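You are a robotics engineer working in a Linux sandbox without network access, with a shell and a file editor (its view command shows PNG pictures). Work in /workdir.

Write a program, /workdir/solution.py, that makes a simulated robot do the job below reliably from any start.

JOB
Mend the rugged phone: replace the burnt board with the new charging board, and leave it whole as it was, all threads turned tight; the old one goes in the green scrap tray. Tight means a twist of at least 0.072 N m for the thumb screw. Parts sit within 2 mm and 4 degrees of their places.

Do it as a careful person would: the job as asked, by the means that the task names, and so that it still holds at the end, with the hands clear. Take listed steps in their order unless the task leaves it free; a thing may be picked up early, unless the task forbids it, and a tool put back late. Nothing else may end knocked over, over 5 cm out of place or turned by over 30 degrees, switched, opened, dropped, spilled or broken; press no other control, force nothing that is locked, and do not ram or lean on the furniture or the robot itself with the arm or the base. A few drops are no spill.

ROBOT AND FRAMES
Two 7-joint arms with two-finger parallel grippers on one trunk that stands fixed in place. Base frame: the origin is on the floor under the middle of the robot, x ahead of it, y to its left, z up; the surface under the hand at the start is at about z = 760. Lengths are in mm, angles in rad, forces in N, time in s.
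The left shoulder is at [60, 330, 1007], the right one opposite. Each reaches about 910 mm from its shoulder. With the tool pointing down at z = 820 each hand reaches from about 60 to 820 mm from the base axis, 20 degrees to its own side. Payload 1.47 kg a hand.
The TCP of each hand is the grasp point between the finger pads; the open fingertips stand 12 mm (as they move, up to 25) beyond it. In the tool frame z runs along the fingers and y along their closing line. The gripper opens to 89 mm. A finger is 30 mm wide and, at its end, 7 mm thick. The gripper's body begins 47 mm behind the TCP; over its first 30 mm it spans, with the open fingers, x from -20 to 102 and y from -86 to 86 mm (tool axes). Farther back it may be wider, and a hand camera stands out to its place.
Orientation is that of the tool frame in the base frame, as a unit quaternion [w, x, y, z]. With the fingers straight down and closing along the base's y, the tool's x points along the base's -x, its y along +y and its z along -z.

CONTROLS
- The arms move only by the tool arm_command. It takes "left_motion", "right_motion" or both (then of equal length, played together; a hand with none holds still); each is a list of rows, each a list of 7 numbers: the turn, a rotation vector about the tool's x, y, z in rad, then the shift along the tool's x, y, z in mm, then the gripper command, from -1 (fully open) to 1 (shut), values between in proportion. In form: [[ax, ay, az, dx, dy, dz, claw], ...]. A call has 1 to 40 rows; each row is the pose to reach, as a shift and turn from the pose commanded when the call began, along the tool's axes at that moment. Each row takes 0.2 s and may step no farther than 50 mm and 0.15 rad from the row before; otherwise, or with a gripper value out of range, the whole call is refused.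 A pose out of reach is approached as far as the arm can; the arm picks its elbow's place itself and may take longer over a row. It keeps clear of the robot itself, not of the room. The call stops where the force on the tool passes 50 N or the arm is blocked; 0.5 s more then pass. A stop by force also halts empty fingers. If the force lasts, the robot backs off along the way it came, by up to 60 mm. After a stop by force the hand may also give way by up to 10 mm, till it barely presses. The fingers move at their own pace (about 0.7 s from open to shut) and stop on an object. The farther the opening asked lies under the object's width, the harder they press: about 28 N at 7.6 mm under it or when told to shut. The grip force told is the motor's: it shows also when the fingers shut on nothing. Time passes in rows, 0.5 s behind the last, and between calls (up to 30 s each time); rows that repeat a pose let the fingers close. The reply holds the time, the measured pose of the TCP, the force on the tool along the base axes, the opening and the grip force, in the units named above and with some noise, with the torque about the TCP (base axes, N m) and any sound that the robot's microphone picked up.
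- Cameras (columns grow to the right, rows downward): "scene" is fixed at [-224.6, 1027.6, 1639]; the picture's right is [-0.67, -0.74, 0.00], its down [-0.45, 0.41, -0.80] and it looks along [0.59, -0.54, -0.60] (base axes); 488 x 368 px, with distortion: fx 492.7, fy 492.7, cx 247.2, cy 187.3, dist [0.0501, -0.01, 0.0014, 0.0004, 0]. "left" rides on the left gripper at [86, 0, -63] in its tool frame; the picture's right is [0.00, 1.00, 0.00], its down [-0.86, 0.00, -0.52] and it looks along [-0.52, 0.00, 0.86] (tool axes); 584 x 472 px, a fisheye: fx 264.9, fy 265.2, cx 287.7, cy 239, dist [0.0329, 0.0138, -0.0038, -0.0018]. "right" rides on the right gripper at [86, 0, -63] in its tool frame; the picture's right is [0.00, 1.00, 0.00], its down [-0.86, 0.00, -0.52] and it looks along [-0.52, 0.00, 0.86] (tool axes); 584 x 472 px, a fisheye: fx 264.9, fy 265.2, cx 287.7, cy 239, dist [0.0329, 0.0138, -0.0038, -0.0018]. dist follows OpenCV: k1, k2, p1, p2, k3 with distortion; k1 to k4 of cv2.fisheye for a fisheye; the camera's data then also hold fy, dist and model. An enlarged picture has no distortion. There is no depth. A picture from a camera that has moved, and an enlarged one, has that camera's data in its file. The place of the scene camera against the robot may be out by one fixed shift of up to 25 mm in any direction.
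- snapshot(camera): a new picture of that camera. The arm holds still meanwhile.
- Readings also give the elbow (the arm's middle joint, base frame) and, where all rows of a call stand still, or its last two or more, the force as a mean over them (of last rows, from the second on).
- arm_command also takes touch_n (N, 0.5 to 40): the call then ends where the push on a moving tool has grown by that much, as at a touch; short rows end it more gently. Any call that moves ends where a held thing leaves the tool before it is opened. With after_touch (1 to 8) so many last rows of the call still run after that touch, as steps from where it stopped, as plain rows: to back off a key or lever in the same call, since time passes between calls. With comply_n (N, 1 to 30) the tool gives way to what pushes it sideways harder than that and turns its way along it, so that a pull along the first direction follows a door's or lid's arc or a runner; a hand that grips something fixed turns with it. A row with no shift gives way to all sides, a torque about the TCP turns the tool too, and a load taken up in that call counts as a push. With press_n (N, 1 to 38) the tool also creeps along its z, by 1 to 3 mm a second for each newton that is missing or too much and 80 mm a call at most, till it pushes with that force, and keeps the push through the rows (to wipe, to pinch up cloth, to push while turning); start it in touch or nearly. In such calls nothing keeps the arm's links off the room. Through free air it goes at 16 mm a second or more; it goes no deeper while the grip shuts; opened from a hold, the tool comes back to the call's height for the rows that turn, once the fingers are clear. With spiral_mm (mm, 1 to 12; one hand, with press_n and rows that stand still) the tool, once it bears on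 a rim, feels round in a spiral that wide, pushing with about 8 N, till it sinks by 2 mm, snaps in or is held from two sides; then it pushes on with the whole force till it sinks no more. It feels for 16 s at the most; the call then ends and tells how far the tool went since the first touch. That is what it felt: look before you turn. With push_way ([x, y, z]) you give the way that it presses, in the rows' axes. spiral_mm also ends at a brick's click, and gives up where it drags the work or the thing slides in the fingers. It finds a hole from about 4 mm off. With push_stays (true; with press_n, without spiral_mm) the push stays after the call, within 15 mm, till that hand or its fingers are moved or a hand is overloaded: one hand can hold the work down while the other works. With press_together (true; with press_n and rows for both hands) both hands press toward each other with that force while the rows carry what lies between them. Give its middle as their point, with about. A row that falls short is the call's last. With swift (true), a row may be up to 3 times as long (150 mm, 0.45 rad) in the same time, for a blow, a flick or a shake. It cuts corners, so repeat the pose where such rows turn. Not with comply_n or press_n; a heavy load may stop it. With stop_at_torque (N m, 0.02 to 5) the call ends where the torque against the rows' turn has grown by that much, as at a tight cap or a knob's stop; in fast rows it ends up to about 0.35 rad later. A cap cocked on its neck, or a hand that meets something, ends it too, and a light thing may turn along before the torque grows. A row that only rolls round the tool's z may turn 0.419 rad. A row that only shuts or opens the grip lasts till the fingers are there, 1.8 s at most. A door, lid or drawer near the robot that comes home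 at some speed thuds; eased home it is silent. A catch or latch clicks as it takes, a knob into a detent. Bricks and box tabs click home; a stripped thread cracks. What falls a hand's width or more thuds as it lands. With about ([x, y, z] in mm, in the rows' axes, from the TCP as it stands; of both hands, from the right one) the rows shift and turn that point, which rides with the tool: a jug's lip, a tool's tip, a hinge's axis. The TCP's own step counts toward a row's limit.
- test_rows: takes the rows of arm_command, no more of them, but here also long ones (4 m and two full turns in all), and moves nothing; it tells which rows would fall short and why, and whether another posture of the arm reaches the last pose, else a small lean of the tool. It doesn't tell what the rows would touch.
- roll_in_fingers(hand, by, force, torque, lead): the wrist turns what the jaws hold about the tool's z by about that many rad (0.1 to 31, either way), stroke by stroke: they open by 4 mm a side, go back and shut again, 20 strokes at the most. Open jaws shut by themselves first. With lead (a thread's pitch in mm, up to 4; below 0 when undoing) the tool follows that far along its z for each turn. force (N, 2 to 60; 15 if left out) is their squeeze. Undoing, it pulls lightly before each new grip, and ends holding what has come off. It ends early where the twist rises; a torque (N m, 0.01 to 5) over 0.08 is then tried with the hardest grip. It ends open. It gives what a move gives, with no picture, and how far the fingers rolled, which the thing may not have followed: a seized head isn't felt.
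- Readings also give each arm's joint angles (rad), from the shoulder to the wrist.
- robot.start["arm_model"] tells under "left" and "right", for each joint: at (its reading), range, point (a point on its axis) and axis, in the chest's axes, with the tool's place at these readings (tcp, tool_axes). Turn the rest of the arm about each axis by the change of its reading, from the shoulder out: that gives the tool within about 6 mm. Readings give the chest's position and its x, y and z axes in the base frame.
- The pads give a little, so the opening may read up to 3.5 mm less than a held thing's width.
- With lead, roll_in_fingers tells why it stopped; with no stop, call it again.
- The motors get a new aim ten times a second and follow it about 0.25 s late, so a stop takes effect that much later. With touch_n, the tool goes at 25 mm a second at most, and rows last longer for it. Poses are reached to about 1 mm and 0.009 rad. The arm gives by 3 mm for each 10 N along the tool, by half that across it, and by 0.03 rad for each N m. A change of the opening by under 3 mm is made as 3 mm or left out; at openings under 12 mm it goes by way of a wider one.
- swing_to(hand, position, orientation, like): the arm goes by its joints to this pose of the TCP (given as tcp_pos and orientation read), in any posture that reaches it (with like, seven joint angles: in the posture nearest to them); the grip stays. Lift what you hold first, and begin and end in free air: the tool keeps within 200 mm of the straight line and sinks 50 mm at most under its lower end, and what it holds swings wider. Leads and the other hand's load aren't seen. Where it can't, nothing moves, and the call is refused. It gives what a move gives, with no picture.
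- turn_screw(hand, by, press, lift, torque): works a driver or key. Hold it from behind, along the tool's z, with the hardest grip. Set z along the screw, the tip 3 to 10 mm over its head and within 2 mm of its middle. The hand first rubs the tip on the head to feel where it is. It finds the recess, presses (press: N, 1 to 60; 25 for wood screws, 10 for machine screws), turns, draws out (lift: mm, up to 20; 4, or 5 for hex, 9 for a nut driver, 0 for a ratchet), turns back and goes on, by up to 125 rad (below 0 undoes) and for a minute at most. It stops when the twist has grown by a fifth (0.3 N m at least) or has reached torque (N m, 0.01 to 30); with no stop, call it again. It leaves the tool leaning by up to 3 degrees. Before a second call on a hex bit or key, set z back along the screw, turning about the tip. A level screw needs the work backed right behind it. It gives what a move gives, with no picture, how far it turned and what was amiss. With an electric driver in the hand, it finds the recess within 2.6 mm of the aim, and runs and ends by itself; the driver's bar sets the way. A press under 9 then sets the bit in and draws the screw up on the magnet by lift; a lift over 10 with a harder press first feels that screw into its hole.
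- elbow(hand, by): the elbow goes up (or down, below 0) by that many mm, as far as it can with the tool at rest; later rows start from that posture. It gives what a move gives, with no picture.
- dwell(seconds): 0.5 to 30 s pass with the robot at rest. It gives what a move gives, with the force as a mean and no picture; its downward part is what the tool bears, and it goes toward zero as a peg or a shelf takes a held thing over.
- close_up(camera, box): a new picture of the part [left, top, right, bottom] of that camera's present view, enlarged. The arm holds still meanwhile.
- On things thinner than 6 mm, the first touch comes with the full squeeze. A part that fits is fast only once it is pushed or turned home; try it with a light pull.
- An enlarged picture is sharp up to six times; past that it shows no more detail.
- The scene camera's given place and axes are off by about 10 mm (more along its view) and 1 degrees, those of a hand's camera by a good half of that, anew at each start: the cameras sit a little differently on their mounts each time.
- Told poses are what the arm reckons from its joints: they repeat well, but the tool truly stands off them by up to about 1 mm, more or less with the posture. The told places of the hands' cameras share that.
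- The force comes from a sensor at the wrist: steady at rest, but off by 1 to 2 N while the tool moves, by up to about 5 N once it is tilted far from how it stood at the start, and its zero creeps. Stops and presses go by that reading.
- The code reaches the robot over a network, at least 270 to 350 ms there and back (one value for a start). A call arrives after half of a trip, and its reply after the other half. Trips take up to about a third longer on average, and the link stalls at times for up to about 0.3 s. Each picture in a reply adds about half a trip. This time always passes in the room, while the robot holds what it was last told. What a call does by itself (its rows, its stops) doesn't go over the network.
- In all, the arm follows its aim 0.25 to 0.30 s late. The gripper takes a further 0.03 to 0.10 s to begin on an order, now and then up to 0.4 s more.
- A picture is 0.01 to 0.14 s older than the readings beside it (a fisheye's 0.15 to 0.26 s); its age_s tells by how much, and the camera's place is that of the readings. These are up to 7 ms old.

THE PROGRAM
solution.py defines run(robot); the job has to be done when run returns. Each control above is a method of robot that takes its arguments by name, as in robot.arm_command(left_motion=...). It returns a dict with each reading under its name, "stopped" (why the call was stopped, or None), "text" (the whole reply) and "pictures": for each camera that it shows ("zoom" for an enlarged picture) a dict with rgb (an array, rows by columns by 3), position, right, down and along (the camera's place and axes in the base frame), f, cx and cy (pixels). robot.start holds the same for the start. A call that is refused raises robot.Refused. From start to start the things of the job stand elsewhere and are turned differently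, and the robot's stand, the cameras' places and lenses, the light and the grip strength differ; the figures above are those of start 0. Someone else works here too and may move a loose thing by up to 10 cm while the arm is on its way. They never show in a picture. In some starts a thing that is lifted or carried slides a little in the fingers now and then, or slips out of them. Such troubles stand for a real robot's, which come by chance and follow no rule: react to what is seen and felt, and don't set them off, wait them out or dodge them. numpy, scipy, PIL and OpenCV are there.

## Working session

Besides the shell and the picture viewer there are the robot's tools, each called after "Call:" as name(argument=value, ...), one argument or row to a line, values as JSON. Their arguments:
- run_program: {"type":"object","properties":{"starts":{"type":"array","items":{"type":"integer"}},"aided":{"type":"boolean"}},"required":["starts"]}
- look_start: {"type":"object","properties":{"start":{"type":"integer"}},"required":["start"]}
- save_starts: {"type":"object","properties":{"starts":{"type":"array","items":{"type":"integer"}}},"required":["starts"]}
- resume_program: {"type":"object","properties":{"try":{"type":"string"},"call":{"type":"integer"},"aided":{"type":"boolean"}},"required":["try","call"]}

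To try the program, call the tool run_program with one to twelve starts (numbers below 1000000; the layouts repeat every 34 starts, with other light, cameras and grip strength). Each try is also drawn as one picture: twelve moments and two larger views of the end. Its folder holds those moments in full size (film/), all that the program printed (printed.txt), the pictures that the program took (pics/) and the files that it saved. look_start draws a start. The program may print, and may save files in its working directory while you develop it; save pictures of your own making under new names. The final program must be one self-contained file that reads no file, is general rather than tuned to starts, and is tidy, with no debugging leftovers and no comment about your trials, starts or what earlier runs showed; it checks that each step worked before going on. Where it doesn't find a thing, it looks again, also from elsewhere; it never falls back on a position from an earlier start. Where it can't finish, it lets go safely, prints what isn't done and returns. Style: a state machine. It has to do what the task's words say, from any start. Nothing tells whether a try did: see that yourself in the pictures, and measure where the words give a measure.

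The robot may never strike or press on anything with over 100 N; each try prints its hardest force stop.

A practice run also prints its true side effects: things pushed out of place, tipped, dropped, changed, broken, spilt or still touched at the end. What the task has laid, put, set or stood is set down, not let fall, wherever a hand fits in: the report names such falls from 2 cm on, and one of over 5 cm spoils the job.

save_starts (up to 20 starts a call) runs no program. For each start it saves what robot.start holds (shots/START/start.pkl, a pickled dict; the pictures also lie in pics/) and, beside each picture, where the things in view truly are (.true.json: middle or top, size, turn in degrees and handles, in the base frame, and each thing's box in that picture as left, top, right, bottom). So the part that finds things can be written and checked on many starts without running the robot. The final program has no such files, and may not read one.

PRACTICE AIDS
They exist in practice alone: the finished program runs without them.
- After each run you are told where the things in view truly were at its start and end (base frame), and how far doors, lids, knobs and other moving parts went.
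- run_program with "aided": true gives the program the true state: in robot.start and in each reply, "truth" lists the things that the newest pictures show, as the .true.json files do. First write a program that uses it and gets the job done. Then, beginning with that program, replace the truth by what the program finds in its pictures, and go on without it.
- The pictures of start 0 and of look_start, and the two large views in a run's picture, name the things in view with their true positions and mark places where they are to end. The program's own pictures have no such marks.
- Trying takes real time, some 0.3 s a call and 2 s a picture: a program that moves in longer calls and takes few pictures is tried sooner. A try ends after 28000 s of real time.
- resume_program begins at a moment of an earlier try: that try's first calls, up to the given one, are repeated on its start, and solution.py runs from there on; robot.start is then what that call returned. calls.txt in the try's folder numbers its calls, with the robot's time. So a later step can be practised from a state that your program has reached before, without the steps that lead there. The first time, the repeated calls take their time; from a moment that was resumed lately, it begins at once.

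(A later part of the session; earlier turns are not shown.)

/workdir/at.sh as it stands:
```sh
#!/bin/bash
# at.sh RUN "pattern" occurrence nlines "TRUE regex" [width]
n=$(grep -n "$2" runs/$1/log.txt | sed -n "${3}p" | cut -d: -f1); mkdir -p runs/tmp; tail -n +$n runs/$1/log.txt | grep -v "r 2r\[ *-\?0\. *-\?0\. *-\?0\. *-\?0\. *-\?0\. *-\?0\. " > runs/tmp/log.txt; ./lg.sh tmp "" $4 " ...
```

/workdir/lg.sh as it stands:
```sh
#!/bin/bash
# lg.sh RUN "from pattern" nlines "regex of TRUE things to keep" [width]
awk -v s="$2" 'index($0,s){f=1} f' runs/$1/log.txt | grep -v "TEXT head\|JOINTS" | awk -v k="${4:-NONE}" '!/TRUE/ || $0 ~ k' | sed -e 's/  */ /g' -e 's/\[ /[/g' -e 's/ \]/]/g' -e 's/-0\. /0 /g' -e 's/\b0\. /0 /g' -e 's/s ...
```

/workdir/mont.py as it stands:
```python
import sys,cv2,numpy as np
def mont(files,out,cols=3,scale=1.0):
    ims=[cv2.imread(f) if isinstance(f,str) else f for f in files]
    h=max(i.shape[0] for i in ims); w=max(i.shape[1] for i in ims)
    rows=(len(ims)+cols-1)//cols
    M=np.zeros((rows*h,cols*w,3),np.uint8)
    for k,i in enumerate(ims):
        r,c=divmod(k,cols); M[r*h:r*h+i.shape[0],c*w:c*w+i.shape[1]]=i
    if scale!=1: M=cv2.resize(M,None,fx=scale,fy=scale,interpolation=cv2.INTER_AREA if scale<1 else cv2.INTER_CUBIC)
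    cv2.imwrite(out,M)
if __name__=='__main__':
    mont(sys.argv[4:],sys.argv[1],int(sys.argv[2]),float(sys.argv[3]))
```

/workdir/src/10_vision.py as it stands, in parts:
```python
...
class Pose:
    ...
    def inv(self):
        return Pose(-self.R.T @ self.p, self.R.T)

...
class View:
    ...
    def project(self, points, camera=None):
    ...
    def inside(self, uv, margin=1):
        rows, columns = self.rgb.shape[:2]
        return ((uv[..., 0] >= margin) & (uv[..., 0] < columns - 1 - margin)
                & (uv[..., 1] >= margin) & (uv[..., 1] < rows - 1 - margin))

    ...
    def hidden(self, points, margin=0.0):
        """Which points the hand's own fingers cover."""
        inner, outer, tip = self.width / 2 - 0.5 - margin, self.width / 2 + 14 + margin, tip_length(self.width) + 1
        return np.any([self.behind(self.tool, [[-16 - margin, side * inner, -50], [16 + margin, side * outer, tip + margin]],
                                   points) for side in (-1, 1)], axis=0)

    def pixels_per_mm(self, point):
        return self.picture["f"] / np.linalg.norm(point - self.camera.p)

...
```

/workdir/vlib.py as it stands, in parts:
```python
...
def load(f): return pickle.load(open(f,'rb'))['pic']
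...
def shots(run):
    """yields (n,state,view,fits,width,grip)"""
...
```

Call:
run_program(
  starts=[119,120,121,122,123,124,125,126,127,128,129,130],
  aided=true,
)

```text
start 119: the program ran to its end; ended at 765 s after 357 calls; force stops 0; side effects: none; picture: runs/030_start119/film.png
truly, at the start (base frame, mm): phone holder middle [582.0, -161.0, 769.0], turned -62.0 degrees; rugged phone middle [582.0, -161.0, 783.0], turned -62.0 degrees; charging board middle [769.0, 107.0, 774.0], turned -87.0 degrees; back shell middle [582.0, -161.0, 794.0], turned -62.0 degrees; thumb screw middle [546.0, -93.0, 797.0], turned -62.0 degrees; thumb screw middle [617.0, -229.0, 797.0], turned -62.0 degrees; green scrap tray top [547.0, 86.0, 764.0], turned -81.0 degrees; scrap tray middle [547.0, 86.0, 772.0], turned -81.0 degrees
truly, at the end (base frame, mm): phone holder middle [581.0, -161.0, 769.0], turned -62.0 degrees; rugged phone middle [581.0, -161.0, 783.0], turned -62.0 degrees; charging board middle [608.0, -211.0, 784.0], turned -62.0 degrees; back shell middle [581.0, -162.0, 794.0], turned -62.0 degrees; thumb screw middle [545.0, -93.0, 797.0], turned -142.0 degrees; thumb screw middle [617.0, -230.0, 797.0], turned -146.0 degrees; burnt board middle [542.0, 84.0, 767.0], turned -150.0 degrees; green scrap tray top [547.0, 86.0, 764.0], turned -81.0 degrees; rugged phone leaflet middle [706.0, 390.0, 893.0], turned -93.0 degrees; red cloth middle [659.0, -518.0, 786.0], its own corners [[668.0, -439.0, 762.0], [680.0, -523.0, 775.0], [609.0, -587.0, 760.0], [589.0, -621.0, 812.0]], 22% lying open
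truly, parts that move: charger switch turns from -12 (shut) to 12 (open) degrees: -12 at the start, -12 to -12 on the way, -12 at the end; temperature dial turns from 0 (shut) to 120 (open) degrees: 0 at the start, 0 to 0 on the way, 0 at the end; warming plate switch turns from -12 (shut) to 12 (open) degrees: -12 at the start, -12 to -12 on the way, -12 at the end; battery clip turns from 0 (shut) to 100 (open) degrees: -0 at the start, -0 to -0 on the way, -0 at the end; tweezer leg turns from 0 (shut) to 3 (open) degrees: -0 at the start, -0 to -0 on the way, -0 at the end; wallet flap turns from 178 (shut) to 0 (open) degrees: 0 at the start, 0 to 0 on the way, 0 at the end
The phone is mended.

start 120: the program ran to its end; ended at 944 s after 442 calls; force stops 0; side effects: none; picture: runs/030_start120/film.png
truly, at the start (base frame, mm): phone holder middle [614.0, -145.0, 769.0], turned -81.0 degrees; rugged phone middle [614.0, -145.0, 783.0], turned -81.0 degrees; charging board middle [762.0, 131.0, 774.0], turned -82.0 degrees; back shell middle [614.0, -145.0, 794.0], turned -81.0 degrees; thumb screw middle [602.0, -69.0, 797.0], turned -81.0 degrees; thumb screw middle [626.0, -222.0, 797.0], turned -81.0 degrees; green scrap tray top [580.0, 96.0, 764.0], turned -97.0 degrees; scrap tray middle [580.0, 96.0, 772.0], turned -97.0 degrees; spare part tray middle [761.0, 96.0, 767.0], turned -82.0 degrees; rugged phone leaflet middle [678.0, 433.0, 893.0], turned -81.0 degrees
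truly, at the end (base frame, mm): phone holder middle [614.0, -146.0, 769.0], turned -81.0 degrees; rugged phone middle [614.0, -146.0, 783.0], turned -81.0 degrees; charging board middle [623.0, -201.0, 784.0], turned -81.0 degrees; back shell middle [615.0, -146.0, 794.0], turned -81.0 degrees; thumb screw middle [602.0, -70.0, 797.0], turned 154.0 degrees; thumb screw middle [627.0, -222.0, 797.0], turned 175.0 degrees; burnt board middle [575.0, 94.0, 767.0], turned -170.0 degrees; green scrap tray top [580.0, 96.0, 764.0], turned -97.0 degrees; rugged phone leaflet middle [678.0, 433.0, 893.0], turned -81.0 degrees; red cloth middle [659.0, -468.0, 786.0], its own corners [[667.0, -390.0, 762.0], [680.0, -473.0, 775.0], [609.0, -537.0, 760.0], [589.0, -571.0, 812.0]], 22% lying open
truly, parts that move: charger switch turns from -12 (shut) to 12 (open) degrees: -12 at the start, -12 to -12 on the way, -12 at the end; warming plate switch turns from -12 (shut) to 12 (open) degrees: -12 at the start, -12 to -12 on the way, -12 at the end; temperature dial turns from 0 (shut) to 120 (open) degrees: 0 at the start, 0 to 0 on the way, 0 at the end; battery clip turns from 0 (shut) to 100 (open) degrees: -0 at the start, -0 to -0 on the way, -0 at the end; wallet flap turns from 178 (shut) to 0 (open) degrees: 0 at the start, 0 to 0 on the way, 0 at the end; tweezer leg turns from 0 (shut) to 3 (open) degrees: -0 at the start, -0 to -0 on the way, -0 at the end
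While fetching the new board: the new board slipped out of the fingers
While fetching the new board: the fingers met something beside the new board
While fetching the new board: the fingers met something beside the new board
While fitting the battery: the battery slipped out of the fingers
The phone is mended.

start 121: the program ran to its end; ended at 819 s after 355 calls; force stops 0; side effects: none; picture: runs/030_start121/film.png
truly, at the start (base frame, mm): phone holder middle [588.0, -274.0, 769.0], turned -125.0 degrees; rugged phone middle [588.0, -274.0, 783.0], turned -125.0 degrees; charging board middle [754.0, 124.0, 774.0], turned -79.0 degrees; back shell middle [588.0, -274.0, 794.0], turned -125.0 degrees; thumb screw middle [632.0, -210.0, 797.0], turned -125.0 degrees; thumb screw middle [544.0, -337.0, 797.0], turned -125.0 degrees; green scrap tray top [602.0, 7.0, 764.0], turned 83.0 degrees; scrap tray middle [602.0, 7.0, 772.0], turned 83.0 degrees
truly, at the end (base frame, mm): phone holder middle [588.0, -274.0, 769.0], turned -125.0 degrees; rugged phone middle [588.0, -274.0, 783.0], turned -125.0 degrees; charging board middle [556.0, -320.0, 784.0], turned -125.0 degrees; back shell middle [588.0, -274.0, 794.0], turned -124.0 degrees; thumb screw middle [631.0, -210.0, 797.0], turned 75.0 degrees; thumb screw middle [544.0, -337.0, 797.0], turned 166.0 degrees; burnt board middle [598.0, 5.0, 767.0], turned -170.0 degrees; green scrap tray top [602.0, 7.0, 764.0], turned 83.0 degrees; rugged phone leaflet middle [657.0, 432.0, 893.0], turned -97.0 degrees; red cloth middle [659.0, -518.0, 786.0], its own corners [[667.0, -441.0, 762.0], [680.0, -523.0, 775.0], [609.0, -587.0, 760.0], [588.0, -620.0, 813.0]], 22%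 lying open
truly, parts that move: charger switch turns from -12 (shut) to 12 (open) degrees: -12 at the start, -12 to -12 on the way, -12 at the end; temperature dial turns from 0 (shut) to 120 (open) degrees: 0 at the start, 0 to 0 on the way, 0 at the end; warming plate switch turns from -12 (shut) to 12 (open) degrees: -12 at the start, -12 to -12 on the way, -12 at the end; battery clip turns from 0 (shut) to 100 (open) degrees: -0 at the start, -0 to -0 on the way, -0 at the end; tweezer leg turns from 0 (shut) to 3 (open) degrees: -0 at the start, -0 to -0 on the way, -0 at the end; wallet flap turns from 178 (shut) to 0 (open) degrees: 0 at the start, 0 to 0 on the way, 0 at the end
The phone is mended.

start 122: the program ran to its end; ended at 812 s after 438 calls; force stops 0; side effects: none; picture: runs/030_start122/film.png
truly, at the start (base frame, mm): phone holder middle [610.0, -150.0, 769.0], turned -119.0 degrees; rugged phone middle [610.0, -150.0, 783.0], turned -119.0 degrees; charging board middle [770.0, 107.0, 774.0], turned -109.0 degrees; back shell middle [610.0, -150.0, 794.0], turned -119.0 degrees; thumb screw middle [648.0, -83.0, 797.0], turned -119.0 degrees; thumb screw middle [573.0, -217.0, 797.0], turned -119.0 degrees; green scrap tray top [596.0, 87.0, 764.0], turned -81.0 degrees; scrap tray middle [596.0, 87.0, 772.0], turned -81.0 degrees; rugged phone leaflet middle [649.0, 397.0, 893.0], turned -84.0 degrees; spare part tray middle [753.0, 75.0, 767.0], turned -109.0 degrees
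truly, at the end (base frame, mm): phone holder middle [611.0, -150.0, 769.0], turned -119.0 degrees; rugged phone middle [611.0, -150.0, 783.0], turned -119.0 degrees; charging board middle [584.0, -199.0, 784.0], turned -120.0 degrees; back shell middle [611.0, -150.0, 794.0], turned -119.0 degrees; thumb screw middle [649.0, -83.0, 800.0], turned -4.0 degrees; thumb screw middle [569.0, -8.0, 768.0], turned 160.0 degrees; burnt board middle [584.0, 73.0, 767.0], turned -158.0 degrees; green scrap tray top [597.0, 87.0, 764.0], turned -81.0 degrees; rugged phone leaflet middle [649.0, 397.0, 893.0], turned -84.0 degrees; red cloth middle [659.0, -518.0, 786.0], its own corners [[667.0, -440.0, 762.0], [680.0, -523.0, 775.0], [609.0, -587.0, 760.0], [588.0, -621.0, 813.0]], 22% lying open
truly, parts that move: charger switch turns from -12 (shut) to 12 (open) degrees: -12 at the start, -12 to -12 on the way, -12 at the end; temperature dial turns from 0 (shut) to 120 (open) degrees: 0 at the start, 0 to 0 on the way, 0 at the end; warming plate switch turns from -12 (shut) to 12 (open) degrees: -12 at the start, -12 to -12 on the way, -12 at the end; battery clip turns from 0 (shut) to 100 (open) degrees: -0 at the start, -0 to -0 on the way, -0 at the end; wallet flap turns from 178 (shut) to 0 (open) degrees: 0 at the start, 0 to 0 on the way, 0 at the end; tweezer leg turns from 0 (shut) to 3 (open) degrees: -0 at the start, -0 to -0 on the way, -0 at the end
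While starting the thumb screws: the fingers missed the lower thumb screw
While starting the thumb screws: the fingers missed the lower thumb screw
While starting the thumb screws: the fingers missed the lower thumb screw
While starting the thumb screws: the fingers missed the lower thumb screw
While starting the thumb screws: the fingers missed the lower thumb screw
While starting the thumb screws: the fingers missed the lower thumb screw
While starting the thumb screws: the fingers missed the lower thumb screw
While starting the thumb screws: the fingers missed the lower thumb screw
While starting the thumb screws: the fingers missed the lower thumb screw
While starting the thumb screws: the fingers missed the lower thumb screw
Not done: starting the thumb screws; tightening the thumb screws

start 123: the program ran to its end; ended at 802 s after 362 calls; force stops 0; side effects: none; picture: runs/030_start123/film.png
truly, at the start (base frame, mm): phone holder middle [718.0, -281.0, 769.0], turned -99.0 degrees; rugged phone middle [718.0, -281.0, 783.0], turned -99.0 degrees; charging board middle [867.0, 127.0, 774.0], turned -99.0 degrees; back shell middle [718.0, -281.0, 794.0], turned -99.0 degrees; thumb screw middle [730.0, -205.0, 797.0], turned -99.0 degrees; thumb screw middle [705.0, -358.0, 797.0], turned -99.0 degrees; green scrap tray top [652.0, 74.0, 764.0], turned -109.0 degrees; scrap tray middle [652.0, 74.0, 772.0], turned -109.0 degrees
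truly, at the end (base frame, mm): phone holder middle [718.0, -281.0, 769.0], turned -99.0 degrees; rugged phone middle [717.0, -281.0, 783.0], turned -99.0 degrees; charging board middle [709.0, -336.0, 784.0], turned -99.0 degrees; back shell middle [717.0, -281.0, 794.0], turned -99.0 degrees; thumb screw middle [729.0, -205.0, 797.0], turned 157.0 degrees; thumb screw middle [706.0, -357.0, 797.0], turned 150.0 degrees; burnt board middle [652.0, 72.0, 767.0], turned 180.0 degrees; green scrap tray top [652.0, 74.0, 764.0], turned -109.0 degrees
truly, parts that move: charger switch turns from -12 (shut) to 12 (open) degrees: -12 at the start, -12 to -12 on the way, -12 at the end; temperature dial turns from 0 (shut) to 120 (open) degrees: 0 at the start, 0 to 0 on the way, 0 at the end; warming plate switch turns from -12 (shut) to 12 (open) degrees: -12 at the start, -12 to -12 on the way, -12 at the end; wallet flap turns from 178 (shut) to 0 (open) degrees: 0 at the start, 0 to 0 on the way, 0 at the end; tweezer leg turns from 0 (shut) to 3 (open) degrees: -0 at the start, -0 to -0 on the way, -0 at the end; battery clip turns from 0 (shut) to 100 (open) degrees: -0 at the start, -0 to -0 on the way, -0 at the end
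The phone is mended.

start 124: the program ran to its end; ended at 825 s after 357 calls; force stops 0; side effects: none; picture: runs/030_start124/film.png
truly, at the start (base frame, mm): phone holder middle [615.0, -133.0, 769.0], turned -68.0 degrees; rugged phone middle [615.0, -133.0, 783.0], turned -68.0 degrees; charging board middle [769.0, 177.0, 774.0], turned -124.0 degrees; back shell middle [615.0, -133.0, 794.0], turned -68.0 degrees; thumb screw middle [585.0, -62.0, 797.0], turned -68.0 degrees; thumb screw middle [644.0, -205.0, 797.0], turned -68.0 degrees; green scrap tray top [550.0, 125.0, 764.0], turned -88.0 degrees; scrap tray middle [550.0, 125.0, 772.0], turned -88.0 degrees; spare part tray middle [745.0, 151.0, 767.0], turned -124.0 degrees; red cloth middle [659.0, -418.0, 786.0], its own corners [[668.0, -339.0, 762.0], [680.0, -423.0, 775.0], [609.0, -487.0, 760.0], [589.0, -521.0, 812.0]], 22% lying open; screw dish middle [765.0, -275.0, 767.0], turned -90.0 degrees
truly, at the end (base frame, mm): phone holder middle [615.0, -134.0, 769.0], turned -68.0 degrees; rugged phone middle [614.0, -134.0, 783.0], turned -68.0 degrees; charging board middle [636.0, -186.0, 784.0], turned -68.0 degrees; back shell middle [614.0, -134.0, 794.0], turned -68.0 degrees; thumb screw middle [585.0, -63.0, 797.0], turned -178.0 degrees; thumb screw middle [643.0, -205.0, 797.0], turned -176.0 degrees; burnt board middle [545.0, 122.0, 767.0], turned -160.0 degrees; green scrap tray top [550.0, 125.0, 764.0], turned -88.0 degrees; rugged phone leaflet middle [652.0, 526.0, 893.0], turned -89.0 degrees; red cloth middle [659.0, -418.0, 786.0], its own corners [[668.0, -339.0, 762.0], [680.0, -423.0, 775.0], [609.0, -487.0, 760.0], [589.0, -521.0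, 812.0]], 22% lying open
truly, parts that move: charger switch turns from -12 (shut) to 12 (open) degrees: -12 at the start, -12 to -12 on the way, -12 at the end; warming plate switch turns from -12 (shut) to 12 (open) degrees: -12 at the start, -12 to -12 on the way, -12 at the end; battery clip turns from 0 (shut) to 100 (open) degrees: -0 at the start, -0 to -0 on the way, -0 at the end; temperature dial turns from 0 (shut) to 120 (open) degrees: 0 at the start, 0 to 0 on the way, 0 at the end; wallet flap turns from 178 (shut) to 0 (open) degrees: 0 at the start, 0 to 0 on the way, 0 at the end; tweezer leg turns from 0 (shut) to 3 (open) degrees: -0 at the start, -0 to -0 on the way, -0 at the end
The phone is mended.

start 125: the program ran to its end; ended at 791 s after 363 calls; force stops 0; side effects: none; picture: runs/030_start125/film.png
truly, at the start (base frame, mm): phone holder middle [539.0, -305.0, 769.0], turned -81.0 degrees; rugged phone middle [539.0, -305.0, 783.0], turned -81.0 degrees; charging board middle [686.0, 88.0, 774.0], turned -85.0 degrees; back shell middle [539.0, -305.0, 794.0], turned -81.0 degrees; thumb screw middle [527.0, -229.0, 797.0], turned -81.0 degrees; thumb screw middle [551.0, -381.0, 797.0], turned -81.0 degrees; green scrap tray top [516.0, 58.0, 764.0], turned -109.0 degrees; scrap tray middle [516.0, 58.0, 772.0], turned -109.0 degrees; spare part tray middle [683.0, 52.0, 767.0], turned -85.0 degrees; red cloth middle [609.0, -518.0, 786.0], its own corners [[618.0, -439.0, 762.0], [630.0, -523.0, 775.0], [559.0, -587.0, 760.0], [539.0, -621.0, 812.0]], 22% lying open; opening strip middle [880.0, 169.0, 772.0], turned -85.0 degrees; rugged phone leaflet middle [613.0, 437.0, 893.0], turned -107.0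 degrees
truly, at the end (base frame, mm): phone holder middle [539.0, -305.0, 769.0], turned -81.0 degrees; rugged phone middle [539.0, -305.0, 783.0], turned -81.0 degrees; charging board middle [547.0, -360.0, 784.0], turned -81.0 degrees; back shell middle [539.0, -305.0, 794.0], turned -81.0 degrees; thumb screw middle [527.0, -229.0, 797.0], turned -91.0 degrees; thumb screw middle [551.0, -381.0, 797.0], turned -102.0 degrees; burnt board middle [511.0, 58.0, 767.0], turned 180.0 degrees; green scrap tray top [516.0, 58.0, 764.0], turned -109.0 degrees; rugged phone leaflet middle [613.0, 437.0, 893.0], turned -107.0 degrees; red cloth middle [609.0, -518.0, 786.0], its own corners [[618.0, -439.0, 762.0], [630.0, -523.0, 775.0], [559.0, -587.0, 760.0], [539.0, -621.0, 812.0]], 22% lying open
truly, parts that move: charger switch turns from -12 (shut) to 12 (open) degrees: -12 at the start, -12 to -12 on the way, -12 at the end; warming plate switch turns from -12 (shut) to 12 (open) degrees: -12 at the start, -12 to -12 on the way, -12 at the end; temperature dial turns from 0 (shut) to 120 (open) degrees: 0 at the start, 0 to 0 on the way, 0 at the end; battery clip turns from 0 (shut) to 100 (open) degrees: -0 at the start, -0 to -0 on the way, -0 at the end; wallet flap turns from 178 (shut) to 0 (open) degrees: 0 at the start, 0 to 0 on the way, 0 at the end; tweezer leg turns from 0 (shut) to 3 (open) degrees: -0 at the start, -0 to -0 on the way, -0 at the end
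While taking off the back shell: the back shell slipped out of the fingers
The phone is mended.

start 126: the program ran to its end; ended at 780 s after 429 calls; force stops 0; side effects: none; picture: runs/030_start126/film.png
truly, at the start (base frame, mm): phone holder middle [628.0, -93.0, 769.0], turned -97.0 degrees; rugged phone middle [628.0, -93.0, 783.0], turned -97.0 degrees; charging board middle [782.0, 223.0, 774.0], turned -95.0 degrees; back shell middle [628.0, -93.0, 794.0], turned -97.0 degrees; thumb screw middle [638.0, -17.0, 797.0], turned -97.0 degrees; thumb screw middle [619.0, -170.0, 797.0], turned -97.0 degrees; green scrap tray top [555.0, 115.0, 764.0], turned -105.0 degrees; scrap tray middle [555.0, 115.0, 772.0], turned -105.0 degrees; red cloth middle [659.0, -418.0, 786.0], its own corners [[668.0, -339.0, 762.0], [680.0, -423.0, 775.0], [609.0, -487.0, 760.0], [589.0, -521.0, 812.0]], 22% lying open
truly, at the end (base frame, mm): phone holder middle [628.0, -93.0, 769.0], turned -97.0 degrees; rugged phone middle [628.0, -94.0, 783.0], turned -97.0 degrees; charging board middle [621.0, -149.0, 784.0], turned -97.0 degrees; back shell middle [629.0, -94.0, 794.0], turned -97.0 degrees; thumb screw middle [520.0, -44.0, 768.0], turned -115.0 degrees; thumb screw middle [516.0, -78.0, 768.0], turned 118.0 degrees; burnt board middle [545.0, 105.0, 767.0], turned -179.0 degrees; green scrap tray top [555.0, 115.0, 764.0], turned -105.0 degrees; red cloth middle [659.0, -418.0, 786.0], its own corners [[668.0, -339.0, 762.0], [680.0, -423.0, 775.0], [609.0, -487.0, 760.0], [589.0, -521.0, 812.0]], 22% lying open; rugged phone leaflet middle [701.0, 506.0, 893.0], turned -99.0 degrees
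truly, parts that move: charger switch turns from -12 (shut) to 12 (open) degrees: -12 at the start, -12 to -12 on the way, -12 at the end; warming plate switch turns from -12 (shut) to 12 (open) degrees: -12 at the start, -12 to -12 on the way, -12 at the end; battery clip turns from 0 (shut) to 100 (open) degrees: -0 at the start, -0 to -0 on the way, -0 at the end; temperature dial turns from 0 (shut) to 120 (open) degrees: 0 at the start, 0 to 0 on the way, 0 at the end; wallet flap turns from 178 (shut) to 0 (open) degrees: 0 at the start, 0 to 0 on the way, 0 at the end; tweezer leg turns from 0 (shut) to 3 (open) degrees: -0 at the start, -0 to -0 on the way, -0 at the end
While starting the thumb screws: the fingers missed the upper thumb screw
While starting the thumb screws: the fingers missed the upper thumb screw
While starting the thumb screws: the fingers missed the upper thumb screw
While starting the thumb screws: the fingers missed the upper thumb screw
While starting the thumb screws: the fingers missed the upper thumb screw
While starting the thumb screws: the fingers missed the upper thumb screw
While starting the thumb screws: the fingers missed the upper thumb screw
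While starting the thumb screws: the fingers missed the upper thumb screw
While starting the thumb screws: the fingers missed the upper thumb screw
While starting the thumb screws: the fingers missed the upper thumb screw
Not done: starting the thumb screws; tightening the thumb screws

start 127: the program ran to its end; ended at 830 s after 379 calls; force stops 0; side effects: none; picture: runs/030_start127/film.png
truly, at the start (base frame, mm): phone holder middle [544.0, -92.0, 769.0], turned -100.0 degrees; rugged phone middle [544.0, -92.0, 783.0], turned -100.0 degrees; charging board middle [694.0, 172.0, 774.0], turned -81.0 degrees; back shell middle [544.0, -92.0, 794.0], turned -100.0 degrees; thumb screw middle [558.0, -16.0, 797.0], turned -100.0 degrees; thumb screw middle [531.0, -168.0, 797.0], turned -100.0 degrees; green scrap tray top [529.0, 140.0, 764.0], turned -86.0 degrees; scrap tray middle [529.0, 140.0, 772.0], turned -86.0 degrees; spare part tray middle [694.0, 137.0, 767.0], turned -81.0 degrees
truly, at the end (base frame, mm): phone holder middle [544.0, -92.0, 769.0], turned -100.0 degrees; rugged phone middle [544.0, -92.0, 783.0], turned -100.0 degrees; charging board middle [534.0, -147.0, 784.0], turned -100.0 degrees; back shell middle [544.0, -92.0, 794.0], turned -100.0 degrees; thumb screw middle [557.0, -16.0, 797.0], turned 101.0 degrees; thumb screw middle [530.0, -168.0, 797.0], turned 176.0 degrees; burnt board middle [524.0, 139.0, 767.0], turned -160.0 degrees; green scrap tray top [529.0, 140.0, 764.0], turned -86.0 degrees; rugged phone leaflet middle [641.0, 464.0, 893.0], turned -103.0 degrees; red cloth middle [609.0, -468.0, 786.0], its own corners [[618.0, -389.0, 762.0], [630.0, -473.0, 775.0], [559.0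, -537.0, 760.0], [539.0, -571.0, 812.0]], 22% lying open; scrap tray middle [529.0, 140.0, 772.0], turned -86.0 degrees
truly, parts that move: charger switch turns from -12 (shut) to 12 (open) degrees: -12 at the start, -12 to -12 on the way, -12 at the end; warming plate switch turns from -12 (shut) to 12 (open) degrees: -12 at the start, -12 to -12 on the way, -12 at the end; temperature dial turns from 0 (shut) to 120 (open) degrees: 0 at the start, 0 to 0 on the way, 0 at the end; battery clip turns from 0 (shut) to 100 (open) degrees: -0 at the start, -0 to -0 on the way, -0 at the end; wallet flap turns from 178 (shut) to 0 (open) degrees: 0 at the start, 0 to 0 on the way, 0 at the end; tweezer leg turns from 0 (shut) to 3 (open) degrees: -0 at the start, -0 to -0 on the way, -0 at the end
The phone is mended.

start 128: the program ran to its end; ended at 809 s after 368 calls; force stops 0; side effects: none; picture: runs/030_start128/film.png
truly, at the start (base frame, mm): phone holder middle [647.0, -170.0, 769.0], turned -75.0 degrees; rugged phone middle [647.0, -170.0, 783.0], turned -75.0 degrees; charging board middle [786.0, 200.0, 774.0], turned -88.0 degrees; back shell middle [647.0, -170.0, 794.0], turned -75.0 degrees; thumb screw middle [627.0, -96.0, 797.0], turned -75.0 degrees; thumb screw middle [667.0, -245.0, 797.0], turned -75.0 degrees; green scrap tray top [636.0, 190.0, 764.0], turned -80.0 degrees; scrap tray middle [636.0, 190.0, 772.0], turned -80.0 degrees; spare part tray middle [782.0, 165.0, 767.0], turned -88.0 degrees
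truly, at the end (base frame, mm): phone holder middle [647.0, -170.0, 769.0], turned -75.0 degrees; rugged phone middle [647.0, -171.0, 783.0], turned -75.0 degrees; charging board middle [662.0, -225.0, 784.0], turned -75.0 degrees; back shell middle [647.0, -171.0, 794.0], turned -75.0 degrees; thumb screw middle [627.0, -96.0, 797.0], turned 166.0 degrees; thumb screw middle [667.0, -245.0, 797.0], turned -179.0 degrees; burnt board middle [631.0, 189.0, 767.0], turned -150.0 degrees; green scrap tray top [636.0, 190.0, 764.0], turned -80.0 degrees
truly, parts that move: charger switch turns from -12 (shut) to 12 (open) degrees: -12 at the start, -12 to -12 on the way, -12 at the end; warming plate switch turns from -12 (shut) to 12 (open) degrees: -12 at the start, -12 to -12 on the way, -12 at the end; temperature dial turns from 0 (shut) to 120 (open) degrees: 0 at the start, 0 to 0 on the way, 0 at the end; battery clip turns from 0 (shut) to 100 (open) degrees: -0 at the start, -0 to -0 on the way, -0 at the end; tweezer leg turns from 0 (shut) to 3 (open) degrees: -0 at the start, -0 to -0 on the way, -0 at the end; wallet flap turns from 178 (shut) to 0 (open) degrees: 0 at the start, 0 to 0 on the way, 0 at the end
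The phone is mended.

start 129: the program ran to its end; ended at 837 s after 365 calls; force stops 0; side effects: none; picture: runs/030_start129/film.png
truly, at the start (base frame, mm): phone holder middle [669.0, -232.0, 769.0], turned -78.0 degrees; rugged phone middle [669.0, -232.0, 783.0], turned -78.0 degrees; charging board middle [869.0, 103.0, 774.0], turned -88.0 degrees; back shell middle [669.0, -232.0, 794.0], turned -78.0 degrees; thumb screw middle [652.0, -156.0, 797.0], turned -78.0 degrees; thumb screw middle [685.0, -307.0, 797.0], turned -78.0 degrees; green scrap tray top [652.0, 57.0, 764.0], turned -77.0 degrees; scrap tray middle [652.0, 57.0, 772.0], turned -77.0 degrees
truly, at the end (base frame, mm): phone holder middle [669.0, -232.0, 769.0], turned -78.0 degrees; rugged phone middle [668.0, -231.0, 783.0], turned -78.0 degrees; charging board middle [680.0, -286.0, 784.0], turned -78.0 degrees; back shell middle [668.0, -231.0, 794.0], turned -78.0 degrees; thumb screw middle [652.0, -156.0, 797.0], turned 163.0 degrees; thumb screw middle [685.0, -307.0, 797.0], turned -168.0 degrees; burnt board middle [645.0, 56.0, 767.0], turned -151.0 degrees; green scrap tray top [652.0, 57.0, 764.0], turned -77.0 degrees
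truly, parts that move: charger switch turns from -12 (shut) to 12 (open) degrees: -12 at the start, -12 to -12 on the way, -12 at the end; temperature dial turns from 0 (shut) to 120 (open) degrees: 0 at the start, 0 to 0 on the way, 0 at the end; warming plate switch turns from -12 (shut) to 12 (open) degrees: -12 at the start, -12 to -12 on the way, -12 at the end; tweezer leg turns from 0 (shut) to 3 (open) degrees: -0 at the start, -0 to -0 on the way, -0 at the end; wallet flap turns from 178 (shut) to 0 (open) degrees: 0 at the start, 0 to 0 on the way, 0 at the end; battery clip turns from 0 (shut) to 100 (open) degrees: -0 at the start, -0 to -0 on the way, -0 at the end
The phone is mended.

start 130: the program ran to its end; ended at 822 s after 370 calls; force stops 0; side effects: none; picture: runs/030_start130/film.png
truly, at the start (base frame, mm): phone holder middle [580.0, -145.0, 769.0], turned -76.0 degrees; rugged phone middle [580.0, -145.0, 783.0], turned -76.0 degrees; charging board middle [692.0, 153.0, 774.0], turned -80.0 degrees; back shell middle [580.0, -145.0, 794.0], turned -76.0 degrees; thumb screw middle [561.0, -71.0, 797.0], turned -76.0 degrees; thumb screw middle [598.0, -220.0, 797.0], turned -76.0 degrees; green scrap tray top [534.0, 127.0, 764.0], turned -98.0 degrees; red cloth middle [609.0, -468.0, 786.0], its own corners [[618.0, -389.0, 762.0], [630.0, -473.0, 775.0], [559.0, -537.0, 760.0], [539.0, -571.0, 812.0]], 22% lying open; scrap tray middle [534.0, 127.0, 772.0], turned -98.0 degrees; screw dish middle [715.0, -325.0, 767.0], turned -90.0 degrees; temperature dial middle [813.0, -428.0, 790.0], turned to 0.0 degrees (shut 0.0, open 120.0); warming plate switch middle [822.0, -465.0, 791.0], turned to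 -12.0 degrees (shut -12.0, open 12.0); spare part tray middle [693.0, 118.0, 767.0], turned -80.0 degrees; charger switch middle [764.0, -616.0, 783.0], turned to -12.0 degrees (shut -12.0, open 12.0); rugged phone leaflet middle [629.0, 456.0, 893.0], turned -91.0 degrees; warming plate middle [930.0, -410.0, 795.0], turned -88.0 degrees
truly, at the end (base frame, mm): phone holder middle [580.0, -145.0, 769.0], turned -76.0 degrees; rugged phone middle [580.0, -145.0, 783.0], turned -76.0 degrees; charging board middle [593.0, -199.0, 784.0], turned -76.0 degrees; back shell middle [580.0, -145.0, 794.0], turned -76.0 degrees; thumb screw middle [561.0, -70.0, 797.0], turned 167.0 degrees; thumb screw middle [599.0, -220.0, 797.0], turned -165.0 degrees; burnt board middle [528.0, 126.0, 767.0], turned -170.0 degrees; green scrap tray top [534.0, 127.0, 764.0], turned -98.0 degrees; rugged phone leaflet middle [629.0, 456.0, 893.0], turned -91.0 degrees; red cloth middle [609.0, -468.0, 786.0], its own corners [[617.0, -391.0, 762.0], [630.0, -473.0, 775.0], [559.0, -537.0, 760.0], [537.0, -570.0, 813.0]], 22% lying open; scrap tray middle [534.0, 127.0, 772.0], turned -98.0 degrees
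truly, parts that move: temperature dial turns from 0 (shut) to 120 (open) degrees: 0 at the start, 0 to 0 on the way, 0 at the end; warming plate switch turns from -12 (shut) to 12 (open) degrees: -12 at the start, -12 to -12 on the way, -12 at the end; charger switch turns from -12 (shut) to 12 (open) degrees: -12 at the start, -12 to -12 on the way, -12 at the end; battery clip turns from 0 (shut) to 100 (open) degrees: -0 at the start, -0 to -0 on the way, -0 at the end; wallet flap turns from 178 (shut) to 0 (open) degrees: 0 at the start, 0 to 0 on the way, 0 at the end; tweezer leg turns from 0 (shut) to 3 (open) degrees: -0 at the start, -0 to -0 on the way, -0 at the end
The phone is mended.
```

```bash
cd /workdir; ./at.sh 030_start126 "STATE SCREWS_IN" 1 32 "screw" 150; echo; grep -n "discs\|TRUE thumb" runs/030_start122/log.txt | tail -32 | head -20 | cut -c1-140
```

```text
STATE SCREWS_IN after call 275
 #276 t547 r 1r[0 0 0.01 0.06 0.58 0.17 0.32] -> [628.9, -93.7, 875.3] F[0.7, 0.8, 0] w30.1/0 
 #278 close_up [138, 38, 443, 342]
 fit [628.54 -94.11 795.03] yaw -97.35 tilt 0.06 1.00
 fit [628.54 -94.11 795.03] yaw -97.35 tilt 0.06 1.00
 fit [629.56 -86.21 794.95] yaw -97.36 tilt 0.05 0.85
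 fit [627.52 -102.06 795.] yaw -97.37 tilt 0.04 0.88
 fit [628.54 -94.14 794.99] yaw -97.36 tilt 0.00 1.00
 #279 t552 r 11r[0 0 -1.31 65.96 -117.86 29.52 0.48] -> [520.4, -12.7, 846.1] F[0.5, 0.6, 0] w22.7/0 
 #281 close_up [264, 203, 324, 263]
 discs 0.82 [520.35 -13.8 776.]
 #282 t555 r 1r[0 0 0 -0.31 -0.48 16.17 0.48] -> [519.7, -13.6, 829.6] F[0.7, 0.7, -0.1] w22.7/0 
 TRUE thumb screw [520, -44, 768] -115 178
 #283 t557 r 4r[0 0 0 -0.12 0.01 31.02 0.48] T6 -> [519.8, -13.9, 798.4] F[0.8, 0.5, 0] w22.7/0 
 TRUE thumb screw [520, -44, 768] -115 180
 #284 t559 r 4r[0 0 0 0 0 5. 0.48] T4 -> [519.9, -14, 793.5] F[0.6, 0.8, 0] w22.7/0 
 #285 t560 r 1r[0 0 0 0 0 0 0.95] -> [519.9, -14, 793.5] F[0.43, 0.63, 0.02] w1.9/0 
 #286 t562 r 1r[0 0 0 0 0 0 0.48] -> [519.9, -14, 793.5] F[0.46, 0.62, 0.03] w22.7/0 
 #287 t563 r 3r[0 0 0 0.04 -0.01 -40. 0.48] -> [519.8, -14.4, 833.7] F[0.6, 0.8, -0.2] w23.2/0 
SETBACK Setback the fingers missed the upper thumb screw
STATE SCREWS_IN after call 287
 #288 t566 r 11r[0 0 1.31 -130.88 -32.4 -41.63 0.32] -> [628.5, -93, 874.8] F[0.6, 0.6, 0] w30.1/0 
 #290 close_up [139, 39, 444, 343]
 fit [628.68 -94.33 794.98] yaw -97.38 tilt 0.06 1.00
 fit [628.68 -94.33 794.98] yaw -97.38 tilt 0.05 1.00
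 fit [629.7 -86.42 794.93] yaw -97.39 tilt 0.03 0.85
 fit [627.65 -102.28 794.95] yaw -97.39 tilt 0.04 0.88
 fit [628.67 -94.33 794.99] yaw -97.39 tilt 0.00 1.00
 #291 t571 r 11r[0 0 -1.31 65.58 -117.57 29.61 0.48] -> [520.7, -13.4, 845.9] F[0.6, 0.4, 0] w23.2/0 
 #293 close_up [264, 202, 324, 262]
 discs 0.07 [519.99 -16.25 776.]
 #294 close_up [198, 131, 388, 320]

641:      TRUE thumb screw [512.0, -86.0, 768.0] 126.0 0
643:      TRUE thumb screw [649.0, -83.0, 800.0] -4.0 0
644:      TRUE thumb screw [512.0, -86.0, 768.0] 126.0 0
646:      TRUE thumb screw [649.0, -83.0, 800.0] -4.0 0
647:      TRUE thumb screw [512.0, -86.0, 768.0] 126.0 0
648:      discs 0.78 [511.4  -86.29 776.  ]
650:      TRUE thumb screw [649.0, -83.0, 800.0] -4.0 0
651:      TRUE thumb screw [531.0, -59.0, 768.0] 159.0 178
653:      TRUE thumb screw [569.0, -8.0, 768.0] 160.0 180
673:      discs 0.12 [503.58 -85.16 776.  ]
675:      discs 0.34 [545.9  -75.49 776.  ] 0.26 [543.5  -87.49 776.  ] 0.22 [ 545.6  -112.99  776.  ] 0.22 [509.6  -47.59 776.  ]
677:      discs 0.33 [545.62 -75.37 776.  ]
679:      discs 0.26 [545.62 -75.7  776.  ]
681:      discs 0.20 [ 545.79 -112.91  776.  ]
683:      discs 0.21 [509.74 -47.64 776.  ]
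687:      discs 0.38 [ 519.2  -209.35  776.  ] 0.33 [464.6  -10.02 776.  ] 0.31 [ 546.06 -157.35  776.  ] 0.30 [612.8  -42.09 776.  ]
689:      discs 0.29 [ 519.5 -209.8  776. ]
691:      discs 0.18 [464.06  -3.47 776.  ]
693:      discs 0.29 [ 547.36 -156.59  776.  ]
695:      discs 0.27 [613.53 -41.09 776.  ]
```

```bash
cd /workdir && cat pv.py; grep -n "close_up\|discs" runs/030_start126/log.txt | sed -n '/#281/,$p' | head -12 | cut -c1-130; python3 pv.py 030_start126 281 294 295; cp v/a.png v/b1.png; grep -n "TRUE thumb" runs/029_start114/log.txt | tail -3; ./at.sh 029_start114 "STATE SCREWS_IN" 1 400 "XX" 150 | grep "close_up\|discs" | head -30; python3 - <<'EOF'
import pickle
s=pickle.load(open('shots/0/start.pkl','rb'))
m=s['arm_model']['right']
print(m if not isinstance(m,dict) else {k:v for k,v in m.items()})
EOF
```

```text
"""pv.py RUN n n n ... -> montage of the program's pictures in v/a.png"""
import sys,pickle,cv2,numpy as np
ims=[]
for a in sys.argv[1:]:
    if '_' in a: run=a; continue
    im=np.ascontiguousarray(np.asarray(pickle.load(open('runs/%s/p%03d.pkl'%(run,int(a)),'rb'))['pic']['rgb'])[...,::-1])
    im=cv2.resize(im,(int(im.shape[1]*430/im.shape[0]),430),interpolation=cv2.INTER_AREA); cv2.putText(im,a,(4,16),0,.6,(0,255,255),2); ims.append(im)
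rows=[np.hstack(ims[i:i+3]) for i in range(0,len(ims),3)]; W=max(r.shape[1] for r in rows)
cv2.imwrite('v/a.png',np.vstack([np.pad(r,((0,0),(0,W-r.shape[1]),(0,0))) for r in rows]))
563:  #281 close_up [264, 203, 324, 263]
564:      discs 0.82 [520.35 -13.8  776.  ]
578:  #290 close_up [139, 39, 444, 343]
587:  #293 close_up [264, 202, 324, 262]
588:      discs 0.07 [519.99 -16.25 776.  ]
589:  #294 close_up [198, 131, 388, 320]
590:      discs 0.28 [553.35   1.8  776.  ] 0.25 [543.45   8.4  776.  ] 0.20 [516.45 -40.8  776.  ] 0.18 [514.35  24.6  776.  ]
591:  #295 close_up [301, 231, 368, 297]
592:      discs 0.26 [543.54   8.29 776.  ]
593:  #296 close_up [306, 215, 374, 283]
594:      discs 0.26 [543.59   8.34 776.  ]
595:  #297 close_up [215, 206, 286, 277]
312:      TRUE thumb screw [521.0, -512.0, 767.0] 102.0 90
316:      TRUE thumb screw [521.0, -513.0, 767.0] 107.0 90
622:      TRUE thumb screw [521.0, -513.0, 767.0] 108.0 90
 #332 close_up [129, 46, 435, 352]
 #335 close_up [251, 215, 311, 275]
 discs -0.00 [593.71 -381.26 776.]
 #336 close_up [186, 143, 376, 333]
 discs 0.34 [621.39 -396.9 776.] 0.31 [576.39 -415.2 776.] 0.18 [625.29 -402.9 776.] 0.15 [577.29 -421.5 776.]
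 #337 close_up [281, 249, 347, 315]
 discs 0.33 [621.08 -396.54 776.]
 #338 close_up [208, 248, 274, 314]
 discs 0.27 [576.39 -415.2 776.]
 #339 close_up [283, 257, 348, 322]
 discs 0.32 [621.09 -396.68 776.]
 #340 close_up [207, 256, 272, 320]
 discs 0.27 [576.32 -415.25 776.]
 #343 close_up [143, 22, 424, 303]
 discs 0.67 [574.29 -462.37 776.] 0.43 [610.69 -308.97 776.] 0.33 [518.82 -284.7 776.] 0.33 [627.16 -305.5 776.]
 #344 close_up [304, 96, 364, 156]
 discs 0.33 [611.06 -309.46 776.]
 #345 close_up [218, 30, 278, 90]
 discs 0.26 [518.23 -284.46 776.]
 #346 close_up [321, 100, 381, 160]
 discs 0.23 [628.05 -306.1 776.]
 #349 close_up [116, 0, 454, 338]
 discs 0.76 [574.56 -462.63 776.] 0.53 [712.56 -416.63 776.] 0.51 [611.36 -309.3 776.] 0.46 [646.62 -209.63 776.]
 #350 close_up [321, 185, 381, 245]
 discs 0.54 [712.08 -416.67 776.]
 #353 close_up [251, 215, 311, 275]
 discs 0.38 [709.72 -410.18 776.]
 #354 close_up [186, 144, 376, 333]
 discs 0.50 [703.98 -428.97 776.] 0.39 [709.68 -410.07 776.] 0.33 [708.48 -403.47 776.] 0.29 [715.38 -447.87 776.]
 #355 close_up [225, 220, 296, 291]
{'at': [1.45299, -0.33947, -0.87685, 2.06001, -0.26791, 1.31249, -2.46615], 'range': [[-3.05433, 3.05433], [-2.02458, 2.05949], [-3.05433, 3.05433], [-0.05236, 3.15905], [-3.05433, 3.05433], [-1.65806, 3.10669], [-3.05433, 3.05433]], 'point': [[60.0, -330.0, 0.0], [60.0, -330.0, 0.0], [48.5, -426.9, 276.3], [92.3, -400.2, 287.5], [378.6, -197.3, 272.3], [378.6, -197.3, 272.3], [437.9, -149.8, 175.3]], 'axis': [[0.0, 0.0, 1.0], [-0.9931, 0.1175, 0.0], [-0.0391, -0.3307, 0.9429], [-0.5499, 0.795, 0.256], [0.7548, 0.6042, -0.2552], [-0.6249, 0.7807, -0.0001], [0.0003, 0.0002, -1.0]], 'slides': [False, False, False, False, False, False, False], 'tcp': [438.0, -149.8, 25.5], 'tool_axes': [[-1.0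, 0.0005, -0.0003], [0.0005, 1.0, 0.0002], [0.0003, 0.0002, -1.0]]}
```

View /workdir/v/b1.png

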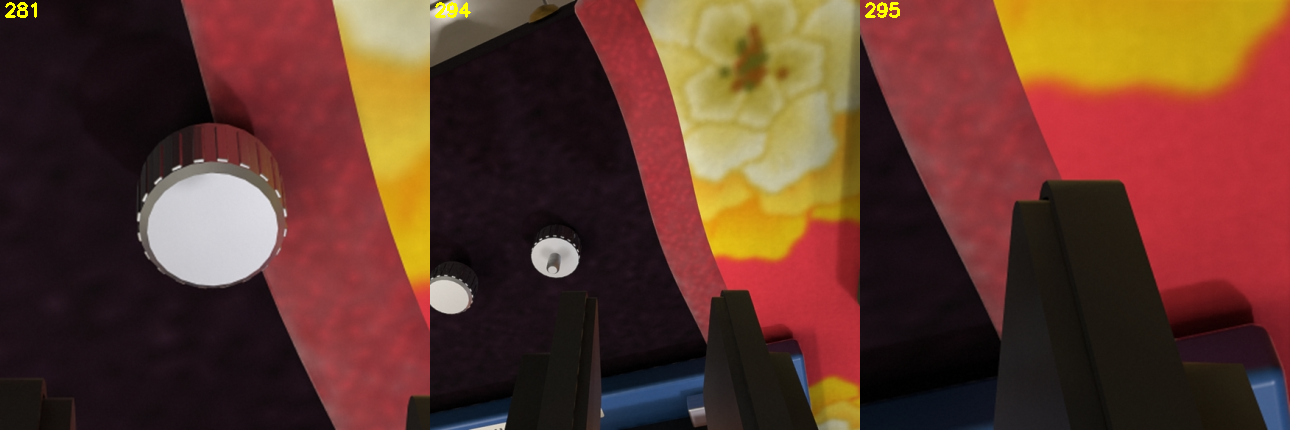

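```bash
cd /workdir && cat > t45.py <<'EOF'
from vlib import *
ims=[]
for n,state,mk,fits,w in shots('029_start114'):
    if n<135: continue
    v=mk(); p=np.array([521,-513,767.]); uv=v.project(p)
    if v.inside(uv,15)[0] and not v.hidden(p[None])[0] and v.camera.inv()(p)[2]>0:
        s=v.pixels_per_mm(p); print(n,state,round(s,1),round(np.linalg.norm(p-v.camera.p)))
        r=int(22*s); u,w_=uv[0].astype(int); im=v.rgb[max(0,w_-r):w_+r,max(0,u-r):u+r,::-1].astype(np.uint8)
        ims.append(cv2.resize(im,(260,260),interpolation=cv2.INTER_CUBIC))
mont(ims[:10],'v/a.png',5)
EOF
python3 t45.py | head
```

```text
314 SHELL_ON 2.4 156
322 SHELL_ON 0.5 442
343 SCREWS_IN 1.2 332
349 SCREWS_IN 0.7 412
406 SCREWS_IN 0.7 403
423 SCREWS_IN 1.2 382
```

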